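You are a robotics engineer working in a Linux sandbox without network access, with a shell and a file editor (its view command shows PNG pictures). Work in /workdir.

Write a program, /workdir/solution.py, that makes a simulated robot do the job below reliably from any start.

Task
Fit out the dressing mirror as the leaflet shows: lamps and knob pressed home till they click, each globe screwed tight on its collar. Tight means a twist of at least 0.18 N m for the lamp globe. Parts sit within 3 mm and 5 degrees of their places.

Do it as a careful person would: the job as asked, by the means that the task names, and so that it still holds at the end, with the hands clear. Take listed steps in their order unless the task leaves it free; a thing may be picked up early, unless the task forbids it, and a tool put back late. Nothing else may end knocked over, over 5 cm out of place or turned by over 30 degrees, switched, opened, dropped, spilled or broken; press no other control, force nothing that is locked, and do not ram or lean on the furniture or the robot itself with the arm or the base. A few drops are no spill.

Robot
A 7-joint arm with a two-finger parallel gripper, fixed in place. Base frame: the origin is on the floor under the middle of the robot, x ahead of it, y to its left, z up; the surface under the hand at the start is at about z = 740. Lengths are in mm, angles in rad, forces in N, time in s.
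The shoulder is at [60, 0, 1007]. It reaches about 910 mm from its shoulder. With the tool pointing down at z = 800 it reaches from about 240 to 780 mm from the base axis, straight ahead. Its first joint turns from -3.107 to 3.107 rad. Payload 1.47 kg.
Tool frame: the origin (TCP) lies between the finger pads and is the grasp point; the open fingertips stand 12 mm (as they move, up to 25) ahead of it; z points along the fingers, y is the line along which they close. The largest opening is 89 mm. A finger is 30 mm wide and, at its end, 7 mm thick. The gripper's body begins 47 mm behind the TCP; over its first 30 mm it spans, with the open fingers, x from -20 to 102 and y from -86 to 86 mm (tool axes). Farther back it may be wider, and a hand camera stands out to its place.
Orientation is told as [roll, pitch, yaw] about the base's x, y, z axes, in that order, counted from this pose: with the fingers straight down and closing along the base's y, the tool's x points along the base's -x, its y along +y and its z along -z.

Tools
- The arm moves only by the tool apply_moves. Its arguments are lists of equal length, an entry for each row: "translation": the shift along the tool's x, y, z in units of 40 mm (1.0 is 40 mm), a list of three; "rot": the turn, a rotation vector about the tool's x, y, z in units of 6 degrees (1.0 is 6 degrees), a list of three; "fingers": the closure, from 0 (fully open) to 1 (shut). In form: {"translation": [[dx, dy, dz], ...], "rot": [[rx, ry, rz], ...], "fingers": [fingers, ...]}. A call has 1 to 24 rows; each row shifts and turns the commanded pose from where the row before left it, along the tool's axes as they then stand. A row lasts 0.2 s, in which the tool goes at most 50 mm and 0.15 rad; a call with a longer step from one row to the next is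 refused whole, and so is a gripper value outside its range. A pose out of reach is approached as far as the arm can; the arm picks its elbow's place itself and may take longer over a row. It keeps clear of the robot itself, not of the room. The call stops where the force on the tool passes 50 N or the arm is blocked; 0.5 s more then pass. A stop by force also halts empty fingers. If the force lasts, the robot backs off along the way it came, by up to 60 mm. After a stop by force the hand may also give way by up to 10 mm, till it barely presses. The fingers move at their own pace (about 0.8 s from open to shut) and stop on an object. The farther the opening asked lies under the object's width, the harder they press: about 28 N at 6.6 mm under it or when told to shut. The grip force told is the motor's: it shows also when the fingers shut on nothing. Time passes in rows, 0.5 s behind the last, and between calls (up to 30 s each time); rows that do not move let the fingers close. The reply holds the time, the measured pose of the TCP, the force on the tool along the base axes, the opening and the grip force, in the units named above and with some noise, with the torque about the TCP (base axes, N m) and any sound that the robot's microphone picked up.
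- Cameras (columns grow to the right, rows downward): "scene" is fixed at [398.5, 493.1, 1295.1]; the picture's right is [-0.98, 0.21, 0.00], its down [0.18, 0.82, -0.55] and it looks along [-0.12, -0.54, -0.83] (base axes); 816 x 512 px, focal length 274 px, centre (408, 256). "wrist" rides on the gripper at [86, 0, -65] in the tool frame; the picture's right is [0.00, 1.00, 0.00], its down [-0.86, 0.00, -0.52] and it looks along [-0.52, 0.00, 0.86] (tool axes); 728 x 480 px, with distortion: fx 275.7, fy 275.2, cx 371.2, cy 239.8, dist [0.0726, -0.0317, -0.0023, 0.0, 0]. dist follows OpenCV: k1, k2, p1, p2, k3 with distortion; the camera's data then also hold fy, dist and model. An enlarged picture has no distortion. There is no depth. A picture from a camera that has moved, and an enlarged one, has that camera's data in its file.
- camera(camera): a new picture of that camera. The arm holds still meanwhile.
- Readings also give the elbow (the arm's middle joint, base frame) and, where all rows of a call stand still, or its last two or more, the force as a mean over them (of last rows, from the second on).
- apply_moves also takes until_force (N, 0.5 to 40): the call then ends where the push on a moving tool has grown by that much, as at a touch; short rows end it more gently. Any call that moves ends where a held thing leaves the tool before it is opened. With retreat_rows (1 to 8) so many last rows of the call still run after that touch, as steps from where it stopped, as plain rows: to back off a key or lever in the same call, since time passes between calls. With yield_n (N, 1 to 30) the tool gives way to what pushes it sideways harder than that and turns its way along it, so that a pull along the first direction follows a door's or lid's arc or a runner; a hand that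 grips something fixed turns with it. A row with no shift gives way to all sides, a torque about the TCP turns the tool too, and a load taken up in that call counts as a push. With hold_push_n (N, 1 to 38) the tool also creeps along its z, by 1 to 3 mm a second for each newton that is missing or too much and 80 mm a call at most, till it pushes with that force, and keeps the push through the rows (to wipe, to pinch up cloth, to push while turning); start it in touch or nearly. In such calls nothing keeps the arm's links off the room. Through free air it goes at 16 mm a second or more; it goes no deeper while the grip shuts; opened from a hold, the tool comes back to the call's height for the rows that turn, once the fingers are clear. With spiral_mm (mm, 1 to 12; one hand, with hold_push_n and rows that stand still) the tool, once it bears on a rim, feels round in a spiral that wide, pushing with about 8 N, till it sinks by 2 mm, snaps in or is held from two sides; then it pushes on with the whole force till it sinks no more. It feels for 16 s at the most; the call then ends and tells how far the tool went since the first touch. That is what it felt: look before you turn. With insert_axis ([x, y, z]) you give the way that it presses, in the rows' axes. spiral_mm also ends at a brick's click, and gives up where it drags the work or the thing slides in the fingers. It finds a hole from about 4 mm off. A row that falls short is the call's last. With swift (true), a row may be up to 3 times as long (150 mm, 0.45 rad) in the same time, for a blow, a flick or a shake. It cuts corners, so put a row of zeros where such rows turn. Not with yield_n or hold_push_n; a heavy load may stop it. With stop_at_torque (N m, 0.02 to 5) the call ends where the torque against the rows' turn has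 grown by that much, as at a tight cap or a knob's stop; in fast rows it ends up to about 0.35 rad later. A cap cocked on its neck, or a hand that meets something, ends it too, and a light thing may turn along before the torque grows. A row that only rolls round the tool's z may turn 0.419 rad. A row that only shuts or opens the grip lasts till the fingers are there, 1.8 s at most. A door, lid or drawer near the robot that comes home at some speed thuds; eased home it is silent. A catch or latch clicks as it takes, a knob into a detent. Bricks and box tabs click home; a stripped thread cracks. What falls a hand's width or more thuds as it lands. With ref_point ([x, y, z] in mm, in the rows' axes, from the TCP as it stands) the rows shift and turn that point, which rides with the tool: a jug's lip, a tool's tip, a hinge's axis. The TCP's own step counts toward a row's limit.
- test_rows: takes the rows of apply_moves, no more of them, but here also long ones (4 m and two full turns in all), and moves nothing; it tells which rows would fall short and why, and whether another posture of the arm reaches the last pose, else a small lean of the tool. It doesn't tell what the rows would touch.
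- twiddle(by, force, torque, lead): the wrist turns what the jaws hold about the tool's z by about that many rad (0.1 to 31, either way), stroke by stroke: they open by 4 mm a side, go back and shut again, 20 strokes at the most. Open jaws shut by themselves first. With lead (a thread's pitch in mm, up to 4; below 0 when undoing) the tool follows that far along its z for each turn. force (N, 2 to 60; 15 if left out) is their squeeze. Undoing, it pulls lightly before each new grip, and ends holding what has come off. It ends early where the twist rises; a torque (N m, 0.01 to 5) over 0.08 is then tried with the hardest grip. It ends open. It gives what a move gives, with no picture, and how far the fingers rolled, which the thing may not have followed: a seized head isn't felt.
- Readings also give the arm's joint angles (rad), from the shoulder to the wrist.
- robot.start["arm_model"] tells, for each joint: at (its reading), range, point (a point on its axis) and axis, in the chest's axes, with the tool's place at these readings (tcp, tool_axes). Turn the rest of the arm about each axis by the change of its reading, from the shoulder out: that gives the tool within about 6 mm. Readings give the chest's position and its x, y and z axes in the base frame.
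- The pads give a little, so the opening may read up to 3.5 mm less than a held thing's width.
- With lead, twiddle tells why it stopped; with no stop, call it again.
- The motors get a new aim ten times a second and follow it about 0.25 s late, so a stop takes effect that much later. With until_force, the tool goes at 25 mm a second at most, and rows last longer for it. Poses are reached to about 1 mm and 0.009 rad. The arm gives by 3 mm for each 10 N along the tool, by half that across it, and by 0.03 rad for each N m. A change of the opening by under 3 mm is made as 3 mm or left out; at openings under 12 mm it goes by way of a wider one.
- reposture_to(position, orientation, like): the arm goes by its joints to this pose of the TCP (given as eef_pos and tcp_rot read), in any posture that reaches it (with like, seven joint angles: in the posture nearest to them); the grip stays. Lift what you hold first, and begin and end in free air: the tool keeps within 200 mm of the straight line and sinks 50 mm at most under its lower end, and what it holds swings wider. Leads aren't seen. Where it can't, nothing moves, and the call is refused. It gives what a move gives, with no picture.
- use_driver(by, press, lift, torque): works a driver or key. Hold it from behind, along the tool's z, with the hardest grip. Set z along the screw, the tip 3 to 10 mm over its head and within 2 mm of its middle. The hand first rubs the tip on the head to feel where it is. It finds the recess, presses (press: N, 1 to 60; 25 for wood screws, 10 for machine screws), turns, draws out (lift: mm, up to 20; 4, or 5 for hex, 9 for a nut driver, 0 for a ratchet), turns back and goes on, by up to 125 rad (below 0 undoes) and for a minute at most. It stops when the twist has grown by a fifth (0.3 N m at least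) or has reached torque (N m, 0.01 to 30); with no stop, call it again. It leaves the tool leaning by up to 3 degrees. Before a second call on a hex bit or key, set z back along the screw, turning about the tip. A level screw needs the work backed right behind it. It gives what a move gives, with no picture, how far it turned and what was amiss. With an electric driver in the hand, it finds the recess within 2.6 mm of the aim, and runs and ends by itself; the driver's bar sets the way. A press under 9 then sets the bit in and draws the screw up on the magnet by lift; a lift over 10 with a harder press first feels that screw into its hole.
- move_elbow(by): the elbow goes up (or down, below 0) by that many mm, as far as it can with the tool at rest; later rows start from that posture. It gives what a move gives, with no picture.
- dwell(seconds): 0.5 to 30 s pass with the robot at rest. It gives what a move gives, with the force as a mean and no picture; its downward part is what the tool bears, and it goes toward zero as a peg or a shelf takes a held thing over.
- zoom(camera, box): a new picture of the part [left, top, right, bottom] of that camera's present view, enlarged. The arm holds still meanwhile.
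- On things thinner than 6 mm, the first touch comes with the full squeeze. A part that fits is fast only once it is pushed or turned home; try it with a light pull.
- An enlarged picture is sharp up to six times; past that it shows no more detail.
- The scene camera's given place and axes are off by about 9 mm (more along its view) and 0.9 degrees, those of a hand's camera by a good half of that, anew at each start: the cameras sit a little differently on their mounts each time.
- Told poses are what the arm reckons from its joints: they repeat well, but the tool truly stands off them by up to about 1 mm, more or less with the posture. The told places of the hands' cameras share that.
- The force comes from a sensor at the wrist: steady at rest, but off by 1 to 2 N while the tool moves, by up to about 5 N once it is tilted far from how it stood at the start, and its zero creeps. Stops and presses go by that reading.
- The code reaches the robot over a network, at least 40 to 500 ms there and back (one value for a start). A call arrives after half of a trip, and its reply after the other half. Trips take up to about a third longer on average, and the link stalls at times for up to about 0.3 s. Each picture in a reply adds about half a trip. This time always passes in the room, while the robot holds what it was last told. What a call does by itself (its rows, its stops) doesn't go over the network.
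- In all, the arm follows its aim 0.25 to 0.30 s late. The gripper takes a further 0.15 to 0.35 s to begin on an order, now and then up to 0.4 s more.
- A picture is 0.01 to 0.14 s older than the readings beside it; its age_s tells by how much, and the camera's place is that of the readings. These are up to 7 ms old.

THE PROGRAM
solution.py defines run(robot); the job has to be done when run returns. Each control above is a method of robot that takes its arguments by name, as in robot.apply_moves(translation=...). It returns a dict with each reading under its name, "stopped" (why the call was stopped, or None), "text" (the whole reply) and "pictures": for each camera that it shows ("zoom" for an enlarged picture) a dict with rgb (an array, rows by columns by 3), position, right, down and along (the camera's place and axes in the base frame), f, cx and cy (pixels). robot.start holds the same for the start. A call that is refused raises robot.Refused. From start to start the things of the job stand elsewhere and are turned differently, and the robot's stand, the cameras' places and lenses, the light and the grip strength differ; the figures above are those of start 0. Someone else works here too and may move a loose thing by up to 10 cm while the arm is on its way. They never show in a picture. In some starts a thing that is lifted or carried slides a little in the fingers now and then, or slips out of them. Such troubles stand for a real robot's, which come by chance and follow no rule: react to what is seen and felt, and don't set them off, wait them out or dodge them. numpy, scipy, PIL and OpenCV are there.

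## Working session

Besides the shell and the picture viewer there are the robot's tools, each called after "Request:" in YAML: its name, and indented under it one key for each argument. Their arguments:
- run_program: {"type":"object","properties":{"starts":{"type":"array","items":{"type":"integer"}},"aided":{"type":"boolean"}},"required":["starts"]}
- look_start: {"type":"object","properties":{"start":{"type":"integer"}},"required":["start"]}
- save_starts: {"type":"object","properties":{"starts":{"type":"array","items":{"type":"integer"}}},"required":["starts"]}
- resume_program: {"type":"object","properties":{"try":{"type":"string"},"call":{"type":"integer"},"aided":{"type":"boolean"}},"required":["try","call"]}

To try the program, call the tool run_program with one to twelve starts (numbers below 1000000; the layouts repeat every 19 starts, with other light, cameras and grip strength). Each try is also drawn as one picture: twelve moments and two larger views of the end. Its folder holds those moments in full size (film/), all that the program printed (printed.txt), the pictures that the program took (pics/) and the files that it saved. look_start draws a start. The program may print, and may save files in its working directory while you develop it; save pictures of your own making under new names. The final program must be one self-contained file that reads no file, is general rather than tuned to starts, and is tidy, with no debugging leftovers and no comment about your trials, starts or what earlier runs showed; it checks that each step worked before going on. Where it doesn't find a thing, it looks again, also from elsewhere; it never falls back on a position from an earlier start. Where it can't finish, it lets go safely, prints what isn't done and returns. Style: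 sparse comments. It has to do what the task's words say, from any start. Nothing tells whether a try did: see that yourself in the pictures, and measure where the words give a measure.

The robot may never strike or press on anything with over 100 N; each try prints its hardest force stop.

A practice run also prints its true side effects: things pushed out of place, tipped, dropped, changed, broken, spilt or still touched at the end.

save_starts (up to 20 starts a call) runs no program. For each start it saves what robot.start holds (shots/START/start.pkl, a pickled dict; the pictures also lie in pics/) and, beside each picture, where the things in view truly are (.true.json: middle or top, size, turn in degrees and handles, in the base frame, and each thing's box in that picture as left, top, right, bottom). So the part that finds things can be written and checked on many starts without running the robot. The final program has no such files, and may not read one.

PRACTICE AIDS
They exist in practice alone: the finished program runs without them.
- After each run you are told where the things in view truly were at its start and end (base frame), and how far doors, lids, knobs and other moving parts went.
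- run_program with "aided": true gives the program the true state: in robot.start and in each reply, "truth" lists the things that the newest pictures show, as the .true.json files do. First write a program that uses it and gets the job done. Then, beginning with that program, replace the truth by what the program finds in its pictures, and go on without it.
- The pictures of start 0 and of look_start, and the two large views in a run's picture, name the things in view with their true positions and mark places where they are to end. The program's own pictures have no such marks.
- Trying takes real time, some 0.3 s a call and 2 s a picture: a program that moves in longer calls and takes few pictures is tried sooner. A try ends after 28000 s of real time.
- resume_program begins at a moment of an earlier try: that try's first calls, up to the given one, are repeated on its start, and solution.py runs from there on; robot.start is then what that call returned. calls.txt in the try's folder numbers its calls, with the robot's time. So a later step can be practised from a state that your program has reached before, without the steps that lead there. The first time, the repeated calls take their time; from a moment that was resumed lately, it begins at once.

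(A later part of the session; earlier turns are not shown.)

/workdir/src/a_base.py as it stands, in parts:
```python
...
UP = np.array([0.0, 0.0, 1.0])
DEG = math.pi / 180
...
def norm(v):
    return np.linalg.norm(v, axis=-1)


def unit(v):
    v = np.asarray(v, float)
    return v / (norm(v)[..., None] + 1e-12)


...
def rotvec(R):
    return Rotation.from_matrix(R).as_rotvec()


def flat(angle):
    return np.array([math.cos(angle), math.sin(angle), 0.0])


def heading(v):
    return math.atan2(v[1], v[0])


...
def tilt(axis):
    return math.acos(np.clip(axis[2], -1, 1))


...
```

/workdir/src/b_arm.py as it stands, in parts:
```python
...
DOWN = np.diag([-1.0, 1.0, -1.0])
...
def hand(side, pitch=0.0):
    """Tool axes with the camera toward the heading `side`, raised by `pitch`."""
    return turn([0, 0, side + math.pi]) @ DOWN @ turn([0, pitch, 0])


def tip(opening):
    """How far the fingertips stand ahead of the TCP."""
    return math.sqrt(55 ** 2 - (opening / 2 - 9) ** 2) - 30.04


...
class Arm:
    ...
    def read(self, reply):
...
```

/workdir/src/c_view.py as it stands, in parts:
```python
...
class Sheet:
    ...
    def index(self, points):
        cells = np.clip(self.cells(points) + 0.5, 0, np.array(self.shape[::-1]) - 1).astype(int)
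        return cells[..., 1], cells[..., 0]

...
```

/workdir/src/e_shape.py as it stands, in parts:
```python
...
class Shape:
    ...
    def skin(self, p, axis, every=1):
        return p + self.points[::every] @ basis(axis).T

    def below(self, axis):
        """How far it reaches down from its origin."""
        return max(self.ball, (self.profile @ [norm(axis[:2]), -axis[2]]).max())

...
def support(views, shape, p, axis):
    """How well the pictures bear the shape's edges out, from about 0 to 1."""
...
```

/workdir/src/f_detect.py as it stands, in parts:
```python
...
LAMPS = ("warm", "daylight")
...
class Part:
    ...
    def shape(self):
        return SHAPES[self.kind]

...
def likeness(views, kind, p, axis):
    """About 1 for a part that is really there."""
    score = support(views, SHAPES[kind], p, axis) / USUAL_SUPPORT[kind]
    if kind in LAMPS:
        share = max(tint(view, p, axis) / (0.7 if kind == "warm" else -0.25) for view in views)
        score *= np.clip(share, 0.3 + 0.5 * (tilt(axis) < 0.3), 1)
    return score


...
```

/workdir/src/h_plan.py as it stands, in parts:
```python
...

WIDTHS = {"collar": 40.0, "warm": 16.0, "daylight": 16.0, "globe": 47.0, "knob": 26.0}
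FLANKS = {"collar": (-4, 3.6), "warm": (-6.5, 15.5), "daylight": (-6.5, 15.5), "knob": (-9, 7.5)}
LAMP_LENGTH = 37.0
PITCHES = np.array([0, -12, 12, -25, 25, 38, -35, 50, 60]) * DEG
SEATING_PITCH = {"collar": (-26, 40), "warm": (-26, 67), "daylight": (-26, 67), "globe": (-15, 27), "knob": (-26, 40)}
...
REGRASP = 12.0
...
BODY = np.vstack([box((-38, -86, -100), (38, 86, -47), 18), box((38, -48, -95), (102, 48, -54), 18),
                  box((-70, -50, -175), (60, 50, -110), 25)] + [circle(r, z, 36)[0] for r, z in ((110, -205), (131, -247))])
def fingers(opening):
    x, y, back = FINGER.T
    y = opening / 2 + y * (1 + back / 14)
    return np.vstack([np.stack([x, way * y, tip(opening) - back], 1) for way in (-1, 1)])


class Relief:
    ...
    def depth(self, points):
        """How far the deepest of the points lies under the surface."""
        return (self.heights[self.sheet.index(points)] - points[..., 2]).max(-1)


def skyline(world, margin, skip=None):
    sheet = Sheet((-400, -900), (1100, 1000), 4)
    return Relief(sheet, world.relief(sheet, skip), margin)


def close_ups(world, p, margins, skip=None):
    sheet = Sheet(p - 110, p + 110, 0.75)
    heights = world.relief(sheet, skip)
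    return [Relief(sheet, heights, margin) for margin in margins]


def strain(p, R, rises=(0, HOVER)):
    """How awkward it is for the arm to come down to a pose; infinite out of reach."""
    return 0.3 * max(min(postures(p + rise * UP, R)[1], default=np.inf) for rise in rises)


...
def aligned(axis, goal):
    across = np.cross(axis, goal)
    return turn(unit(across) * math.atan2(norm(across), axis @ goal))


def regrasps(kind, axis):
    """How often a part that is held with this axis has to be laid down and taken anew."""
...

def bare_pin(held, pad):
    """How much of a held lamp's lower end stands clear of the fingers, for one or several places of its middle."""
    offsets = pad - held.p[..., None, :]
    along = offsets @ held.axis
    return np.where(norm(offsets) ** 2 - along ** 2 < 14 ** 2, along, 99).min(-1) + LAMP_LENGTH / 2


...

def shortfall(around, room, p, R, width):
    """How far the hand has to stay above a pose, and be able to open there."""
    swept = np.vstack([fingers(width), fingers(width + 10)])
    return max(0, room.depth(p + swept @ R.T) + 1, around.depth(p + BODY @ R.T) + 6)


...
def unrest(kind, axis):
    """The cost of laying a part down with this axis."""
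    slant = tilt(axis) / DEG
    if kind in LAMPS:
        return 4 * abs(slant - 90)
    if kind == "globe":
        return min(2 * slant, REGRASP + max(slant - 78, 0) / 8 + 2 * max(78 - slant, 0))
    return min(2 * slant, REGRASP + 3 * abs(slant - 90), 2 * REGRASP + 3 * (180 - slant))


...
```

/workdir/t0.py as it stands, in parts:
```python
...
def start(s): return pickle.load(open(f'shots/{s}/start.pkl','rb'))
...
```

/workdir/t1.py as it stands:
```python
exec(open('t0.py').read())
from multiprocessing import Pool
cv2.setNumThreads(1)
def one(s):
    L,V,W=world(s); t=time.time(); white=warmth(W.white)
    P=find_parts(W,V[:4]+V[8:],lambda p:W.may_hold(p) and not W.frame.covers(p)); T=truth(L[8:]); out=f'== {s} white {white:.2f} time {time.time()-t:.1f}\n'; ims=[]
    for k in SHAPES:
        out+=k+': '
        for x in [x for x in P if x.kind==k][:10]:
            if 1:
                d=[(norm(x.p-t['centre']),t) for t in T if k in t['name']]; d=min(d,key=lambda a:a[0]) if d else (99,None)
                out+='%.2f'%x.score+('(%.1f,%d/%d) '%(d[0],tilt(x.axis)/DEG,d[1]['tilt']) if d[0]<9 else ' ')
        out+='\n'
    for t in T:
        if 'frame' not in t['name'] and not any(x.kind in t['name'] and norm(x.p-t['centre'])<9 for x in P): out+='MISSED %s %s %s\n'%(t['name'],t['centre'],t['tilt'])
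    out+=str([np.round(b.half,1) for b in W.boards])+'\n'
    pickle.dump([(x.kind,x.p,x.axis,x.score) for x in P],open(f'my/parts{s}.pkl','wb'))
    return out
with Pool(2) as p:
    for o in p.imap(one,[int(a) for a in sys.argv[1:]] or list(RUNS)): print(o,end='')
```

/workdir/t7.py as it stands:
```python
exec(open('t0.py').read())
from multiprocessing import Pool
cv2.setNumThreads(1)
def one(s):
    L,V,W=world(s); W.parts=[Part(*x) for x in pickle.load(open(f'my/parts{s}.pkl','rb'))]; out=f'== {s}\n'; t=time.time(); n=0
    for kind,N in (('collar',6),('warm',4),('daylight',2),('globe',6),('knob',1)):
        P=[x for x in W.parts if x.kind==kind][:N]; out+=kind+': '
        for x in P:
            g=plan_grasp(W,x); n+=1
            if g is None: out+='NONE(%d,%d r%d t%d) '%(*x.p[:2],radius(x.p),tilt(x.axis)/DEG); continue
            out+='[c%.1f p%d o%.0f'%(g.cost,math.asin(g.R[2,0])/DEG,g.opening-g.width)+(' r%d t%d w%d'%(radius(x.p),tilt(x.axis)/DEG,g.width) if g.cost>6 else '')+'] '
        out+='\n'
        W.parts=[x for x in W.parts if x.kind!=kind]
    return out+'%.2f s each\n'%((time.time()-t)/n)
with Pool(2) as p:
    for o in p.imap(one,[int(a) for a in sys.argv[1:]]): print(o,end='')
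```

View /workdir/my/o.png

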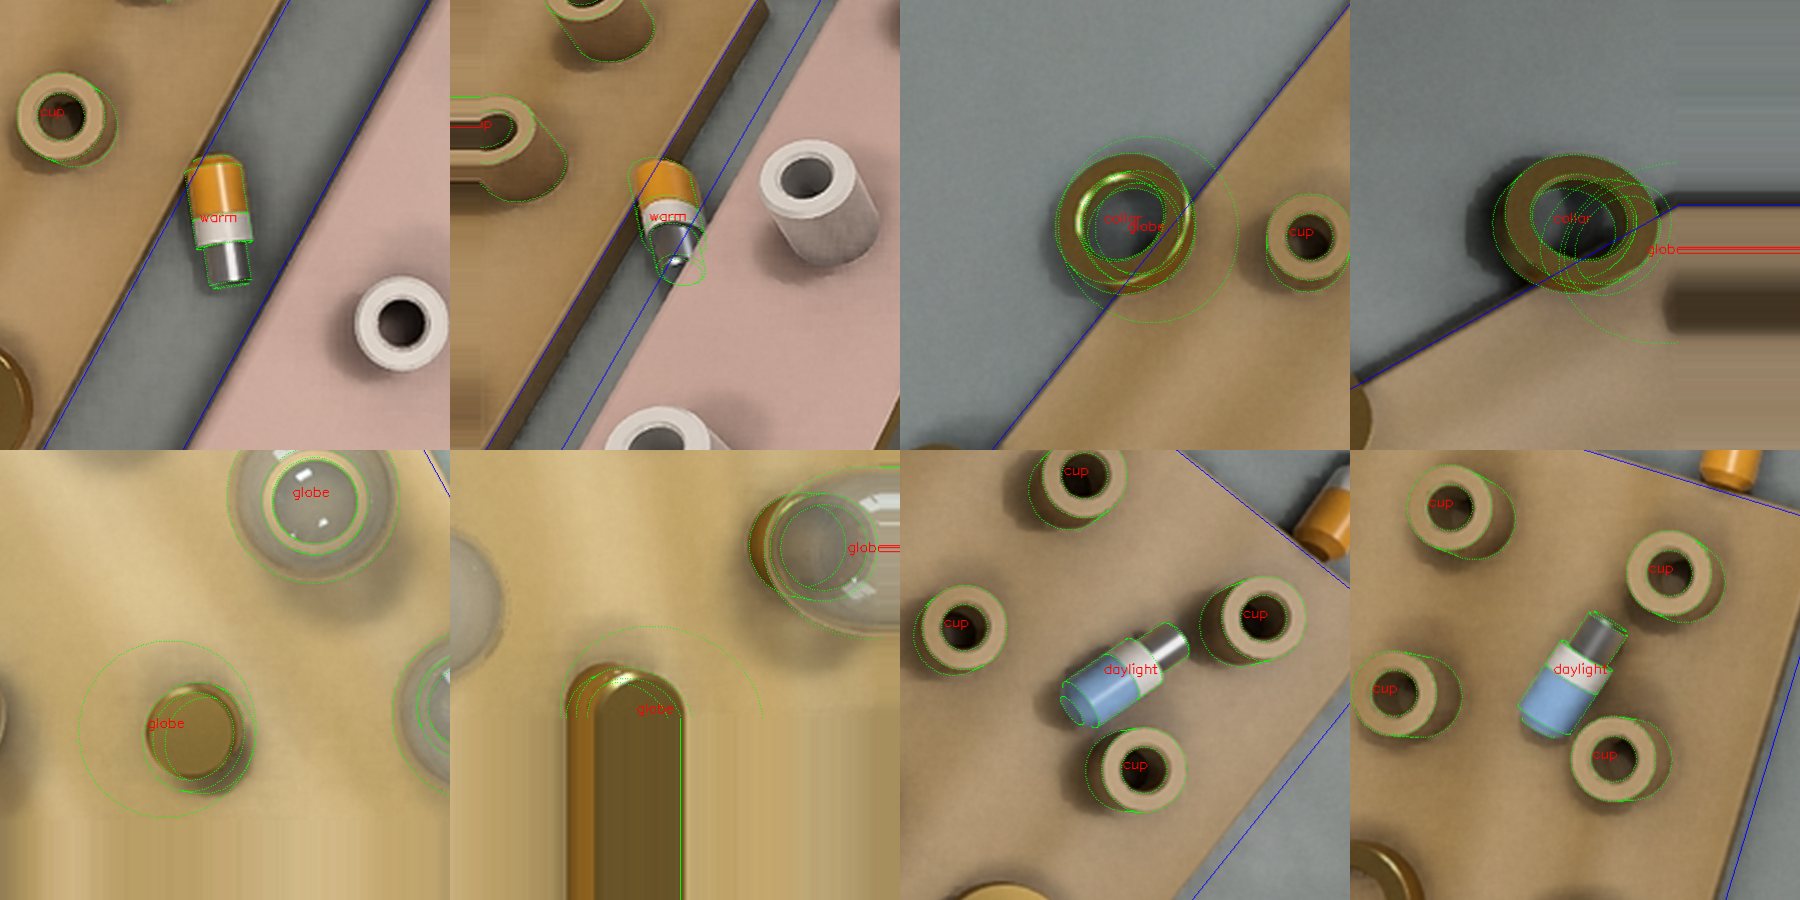

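```bash
cd /workdir; python3 - <<'E'
s=open('/workdir/src/f_detect.py').read()
s=s.replace('''    if kind in LAMPS:
        share = max(''','''    if kind == "globe":
        score *= np.clip(support(views, BALL, p, axis) / 0.33, 0.3, 1.1)
    if kind in LAMPS:
        share = max(''')
open('/workdir/src/f_detect.py','w').write(s)

s=open('/workdir/src/h_plan.py').read()
s=s.replace('''WIDTHS = {"collar": 40.0, "warm": 16.0, "daylight": 16.0, "globe": 47.0, "knob": 26.0}
FLANKS = {"collar": (-4, 3.6), "warm": (-6.5, 15.5), "daylight": (-6.5, 15.5), "knob": (-9, 7.5)}
LAMP_LENGTH = 37.0
''','')
a=s.index('def bare_pin'); b=s.index('def shortfall')
s=s[:a]+'''def bare_pin(held, width):
    """How much of a held lamp's lower end stands clear of the fingers, for many places of its middle."""
    edge = np.linspace(-15, 15, 21)
    x, back = np.r_[edge, 0 * edge - 15, 0 * edge + 15], np.r_[0 * edge, edge + 15, edge + 15]
    offsets = np.stack([x, 0 * x + width / 2, tip(width) - back], 1) - held.p[..., None, :]
    along = offsets @ held.axis
    return np.where(norm(offsets) ** 2 - along ** 2 < 14 ** 2, along, 99).min(-1) + held.shape.below(UP)


def flanks(part, R):
    """Where each of the two fingers would touch a part, in tool axes from its middle."""
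    points = part.shape.skin(0, part.axis) @ R
    slack = 1.0 if part.kind == "globe" else 0.2
    sides = [points[y > y.max() - slack] for y in (-points[:, 1], points[:, 1])]
    return np.array([side[np.linspace(0, len(side) - 1, 14).astype(int)] for side in sides])


@dataclass
class Grasp:
    cost: float
    p: np.ndarray
    R: np.ndarray
    width: float
    opening: float


def attitudes(part):
    """Hand axes in which the fingers can close on a part, each with its cost."""
    slant, facing = tilt(part.axis), heading(part.axis)
    square, all_round = [facing, facing + math.pi], list(np.arange(36) * 10 * DEG)
    if part.kind == "globe":
        sides = square + [side for side in all_round if abs(part.axis @ flat(side + math.pi / 2)) < 0.3]
        found = [(hand(side, pitch), 0) for side in sides for pitch in PITCHES]
    elif slant < 30 * DEG or slant > 150 * DEG:
        base = aligned(UP, part.axis * np.sign(part.axis[2]))
        found = [(base @ hand(side, pitch), 0) for side in square + all_round for pitch in PITCHES]
    else:
        found = [(hand(side, pitch), 0) for side in square for pitch in [math.pi / 2 - slant - 25 * DEG, *PITCHES]]
        for skew in np.array([0, -15, 15, -28, 28, -40, 40]) * DEG if part.kind in LAMPS else []:
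            base = aligned(flat(facing), part.axis)
            found += [(base @ hand(side + math.pi / 2 + skew, pitch), 2 + 8 * skew ** 2) for side in square for pitch in PITCHES]
    for R, cost in found:
        cost += REGRASP * regrasps(part.kind, part.axis @ R) + 2 * R[2, 0] ** 2 + 25 * R[2, 1] ** 2
        yield R, cost + 4 * sum(norm(rotvec(R.T @ failed)) < 0.3 for failed in part.failed)


def plan_grasp(world, part, like=None):
    """The best way to take a part, or None."""
    around = skyline(world, 12, part)
    rooms = list(zip((5.0, 3.5, 2.2, 1.5), close_ups(world, part.p, (5, 2.5, 1.1, 0), part), (0, 1, 3, 7)))
    options = [(cost + (0 if like is None else 3 * min(norm(rotvec(like.T @ R)), 1)), R) for R, cost in attitudes(part)]
    best = Grasp(np.inf, part.p, DOWN, 0, 0)
    for base, R in sorted(options, key=lambda option: option[0]):
        if base >= best.cost:
            break
        axis, contact = part.axis @ R, flanks(part, R)
        low, high = contact[..., 1].min(), contact[..., 1].max()
        width = high - low
        middle = part.p + R @ [0, (low + high) / 2, 6 - tip(width)]
        base += strain(middle, R)
        if base >= best.cost:
            continue
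        way = unit(UP - R[2, 1] * R[:, 1])
        row = middle + np.arange(-26, 26.1, 1.5)[:, None] * np.cross(R[:, 1], way)
        floor = np.maximum(around.depth(row[:, None] + BODY @ R.T) + 6, -14)
        for gap, room, penalty in rooms:
            if base + penalty >= best.cost:
                break
            swept = np.vstack([fingers(width + 2 * gap), fingers(width)]) @ R.T
            rise = np.maximum(room.depth(row[:, None] + swept) + 1.5, floor)
            places = row[:, None] + (rise[:, None] + [0, 1, 2, 4, 6, 8, 10, 13])[..., None] * way / way[2]
            held = Part(part.kind, (part.p - places) @ R, axis)
            touch = held.p[..., None, None, :] + contact
            inside = np.minimum(15 - np.abs(touch[..., 0]), tip(width) - touch[..., 2])
            share = np.clip(inside / 2, 0, 1).mean(-1).min(-1)
            cost = base + penalty + 5 * (1 - share) + 20 * np.maximum(0.5 - share, 0) + np.where(share < 0.25, np.inf, 0)
            cost += (held.p[..., 0] / (20 if part.kind in LAMPS else 6)) ** 2 + 0.02 * inside.mean((-1, -2))
            if part.kind in LAMPS and not regrasps(part.kind, axis):
                pin = bare_pin(held, width)
                cost += np.where(pin < (14 if tilt(part.axis) < 0.5 else 6.5), REGRASP + 1, 0.5 * np.maximum(9 - pin, 0))
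            i = np.unravel_index(cost.argmin(), cost.shape)
            if cost[i] < best.cost:
                best = Grasp(cost[i], places[i], R, width, width + 2 * gap)
    return best if best.cost < np.inf else None


'''+s[b:]
open('/workdir/src/h_plan.py','w').write(s)
E
OMP_NUM_THREADS=1 python3 t1.py 0 2 4 5 9 12 13 | grep "MISS\|^globe\|^knob";OMP_NUM_THREADS=1 python3 t7.py 0 2 4 5 9 12 13
```

```text
globe: 1.65(1.1,158/159) 1.29 1.25(1.6,0/0) 1.19(1.3,0/0) 1.05 0.93(0.6,1/0) 
knob: 1.08 
globe: 1.62(0.5,1/0) 1.59 1.41(0.5,0/0) 1.20(1.3,1/0) 0.99 0.97(1.1,0/0) 
knob: 0.93 
globe: 1.49(1.3,0/0) 1.35 1.14(0.8,0/0) 1.12 1.02(1.2,0/0) 0.93(0.9,76/78) 
knob: 1.12 0.78 0.75 
globe: 1.37 1.31(1.0,1/0) 1.28 1.05(0.8,77/77) 0.94(0.9,0/0) 0.91(1.1,1/0) 
knob: 1.02 
globe: 1.49(0.7,0/0) 1.38 1.14(0.9,0/0) 1.12 1.07(1.5,1/0) 1.06(0.9,1/0) 
knob: 1.11 0.82 
globe: 1.35 1.20(0.6,0/0) 1.07(1.2,0/0) 1.05(1.1,1/0) 0.97(1.2,0/0) 0.83 
knob: 0.95 
MISSED warm lamp capsule [350.0, 541.0, 748.0] 90
globe: 1.55 1.39(0.9,0/0) 1.33 1.32(1.4,1/0) 1.29(0.9,0/0) 1.10(1.2,0/0) 
knob: 1.08 0.69 
== 0
collar: [c3.0 p0 o7] [c2.3 p0 o10] [c2.0 p1 o10] [c3.4 p7 o10] [c2.2 p1 o10] [c1.8 p0 o10] 
warm: [c14.8 p0 o10 r493 t90 w38] [c18.9 p12 o4 r751 t90 w38] [c21.0 p0 o4 r617 t90 w34] [c15.2 p24 o10 r768 t90 w38] 
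daylight: [c13.1 p0 o7 r698 t90 w15] [c16.4 p-13 o7 r716 t85 w38] 
globe: [c24.5 p-25 o10 r513 t158 w46] [c0.2 p0 o10] [c0.2 p0 o10] [c0.2 p0 o10] [c0.2 p0 o10] [c0.3 p-11 o10] 
knob: [c1.1 p0 o10] 
0.37 s each
== 2
collar: [c4.1 p0 o7] [c1.5 p-8 o10] [c2.8 p-2 o10] [c1.9 p1 o10] [c7.3 p0 o7 r664 t0 w39] [c1.2 p2 o10] 
warm: [c6.1 p-24 o7 r795 t90 w15] [c15.5 p-12 o10 r729 t90 w38] [c14.2 p0 o7 r708 t90 w15] [c15.3 p12 o10 r721 t90 w38] 
daylight: [c14.8 p-12 o10 r723 t90 w38] [c4.5 p-24 o10] 
globe: [c0.2 p0 o10] [c25.0 p-35 o10 r775 t159 w46] [c0.2 p0 o10] [c0.2 p0 o10] [c0.2 p0 o10] [c0.2 p0 o10] 
knob: [c1.2 p0 o10] 
0.33 s each
== 4
collar: [c3.3 p1 o7] [c0.2 p2 o10] [c2.1 p0 o10] [c2.1 p1 o10] [c2.2 p1 o10] [c2.0 p6 o10] 
warm: [c6.4 p-25 o7 r783 t90 w15] [c8.1 p-25 o7 r633 t90 w15] [c17.5 p0 o7 r681 t90 w37] [c14.4 p12 o10 r735 t90 w15] 
daylight: [c9.9 p-25 o4 r587 t89 w15] [c15.4 p24 o10 r816 t90 w38] 
globe: [c0.2 p0 o10] [c0.2 p0 o10] [c0.2 p0 o10] [c0.2 p0 o10] [c0.2 p0 o10] [c12.5 p-25 o10 r662 t76 w46] 
knob: [c1.3 p0 o10] 
0.34 s each
== 5
collar: [c2.2 p-1 o10] [c2.0 p-1 o10] [c1.3 p-2 o10] [c2.0 p0 o10] [c2.4 p1 o10] [c2.5 p5 o10] 
warm: [c3.9 p-35 o10] [c13.3 p-12 o10 r709 t93 w15] [c17.2 p-12 o10 r670 t90 w37] [c15.1 p-12 o7 r447 t101 w15] 
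daylight: [c12.6 p12 o10 r747 t89 w15] [c1.2 p-2 o10] 
globe: [c0.2 p0 o10] [c0.2 p0 o10] [c24.5 p-24 o10 r654 t158 w46] [c12.7 p-25 o10 r617 t77 w46] [c0.3 p-11 o10] [c0.2 p0 o10] 
knob: [c1.4 p0 o10] 
0.36 s each
== 9
collar: [c0.6 p1 o10] [c2.9 p8 o7] [c3.9 p-2 o10] [c2.2 p1 o10] [c1.8 p2 o10] [c2.8 p24 o10] 
warm: [c8.9 p-25 o4 r699 t90 w15] [c15.2 p12 o10 r770 t90 w38] [c14.9 p0 o10 r513 t89 w38] [c3.1 p-23 o10] 
daylight: [c6.1 p-24 o7 r779 t90 w15] [c15.9 p0 o7 r633 t89 w38] 
globe: [c0.2 p0 o10] [c0.2 p0 o10] [c0.2 p0 o10] [c0.2 p0 o10] [c0.2 p0 o10] [c0.2 p0 o10] 
knob: [c1.3 p0 o10] 
0.33 s each
== 12
collar: [c2.0 p0 o10] [c2.4 p-11 o10] [c2.5 p2 o10] [c1.6 p2 o10] [c2.0 p0 o10] [c2.2 p1 o10] 
warm: [c14.8 p24 o10 r807 t90 w15] [c13.8 p0 o7 r705 t90 w15] [c15.2 p-24 o10 r764 t90 w38] 
daylight: [c12.9 p12 o10 r765 t102 w15] [c15.9 p0 o7 r667 t89 w38] 
globe: [c0.2 p0 o10] [c0.2 p0 o10] [c0.2 p0 o10] [c0.2 p0 o10] [c0.2 p0 o10] [c25.0 p38 o10 r800 t109 w46] 
knob: [c1.9 p-23 o10] 
0.35 s each
== 13
collar: [c4.7 p10 o7] [c0.6 p2 o10] [c1.9 p1 o10] [c2.1 p0 o10] [c1.9 p0 o10] [c2.2 p0 o10] 
warm: [c14.9 p-12 o10 r755 t90 w38] [c15.9 p25 o10 r799 t90 w38] [c15.9 p0 o7 r680 t89 w38] [c14.2 p0 o10 r695 t90 w37] 
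daylight: [c13.6 p12 o10 r599 t100 w15] [c13.1 p0 o10 r694 t89 w15] 
globe: [c0.2 p0 o10] [c0.2 p0 o10] [c0.2 p0 o10] [c0.2 p0 o10] [c0.2 p0 o10] [c0.2 p0 o10] 
knob: [c1.3 p0 o10] 
0.34 s each
```

```bash
cd /workdir; cat > t6.py <<'E'
exec(open('t0.py').read())
for s in range(0,19,2):
    d=start(s); w=d['pictures']['wrist']; R=Rotation.from_euler('xyz',d['tcp_rot']).as_matrix()@DOWN
    print(s,w['rgb'].shape,w['f'],w['cx'],w['cy'],R.T@(np.array(w['position'])-d['eef_pos']),R.T@w['along'],d['eef_pos'],d['chest position'], d['pictures']['scene']['rgb'].shape)
print(d.keys())
E
python3 t6.py; cat src/*.py | wc
```

```text
0 (480, 728, 3) 275.7 371.2 239.8 [ 86.06   0.2  -64.16] [-0.52 -0.    0.85] [408.4, -17.2, 1084.5] [-0.1, -0.0, 1006.8] (512, 816, 3)
2 (480, 728, 3) 275.7 371.2 239.8 [ 86.1   0.1 -64.3] [-0.52  0.    0.86] [461.1, 241.8, 1096.7] [-0.0, -0.0, 1006.9] (512, 816, 3)
4 (480, 728, 3) 275.7 371.2 239.8 [ 86.2  -0.5 -64.2] [-0.52 -0.    0.86] [430.2, 316.4, 1023.0] [0.0, -0.0, 1006.9] (512, 816, 3)
6 (480, 728, 3) 275.7 371.2 239.8 [ 86.7   0.3 -64.2] [-0.52 -0.    0.86] [452.6, 41.5, 1089.9] [-0.1, 0.1, 1007.1] (512, 816, 3)
8 (480, 728, 3) 275.7 371.2 239.8 [ 85.76  -0.34 -64.11] [-0.52 -0.    0.85] [187.4, 372.3, 999.6] [-0.0, 0.1, 1007.0] (512, 816, 3)
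10 (480, 728, 3) 275.7 371.2 239.8 [ 85.9    0.27 -64.1 ] [-0.52 -0.    0.86] [479.4, 16.4, 1038.6] [-0.1, -0.0, 1007.0] (512, 816, 3)
12 (480, 728, 3) 275.7 371.2 239.8 [ 86.1   0.1 -64.5] [-0.52 -0.    0.86] [67.6, 408.9, 1070.7] [0.1, 0.1, 1007.0] (512, 816, 3)
14 (480, 728, 3) 275.7 371.2 239.8 [ 86.7   0.3 -64.4] [-0.52  0.    0.86] [17.4, 379.8, 1096.0] [-0.0, 0.1, 1007.1] (512, 816, 3)
16 (480, 728, 3) 275.7 371.2 239.8 [ 86.3   0.7 -64.3] [-0.52 -0.    0.86] [57.5, 430.1, 991.4] [-0.0, -0.1, 1007.0] (512, 816, 3)
18 (480, 728, 3) 275.7 371.2 239.8 [ 86.     0.17 -64.2 ] [-0.52  0.    0.86] [313.3, 303.2, 1021.5] [0.0, -0.1, 1007.1] (512, 816, 3)
dict_keys(['stopped', 'text', 'clock', 'eef_pos', 'tcp_rot', 'wrist_force', 'torque', 'width', 'grasp_force', 'joint angles', 'elbow', 'chest position', 'chest axes', 'pictures', 'arm_model'])
   1080    6694   49004
```

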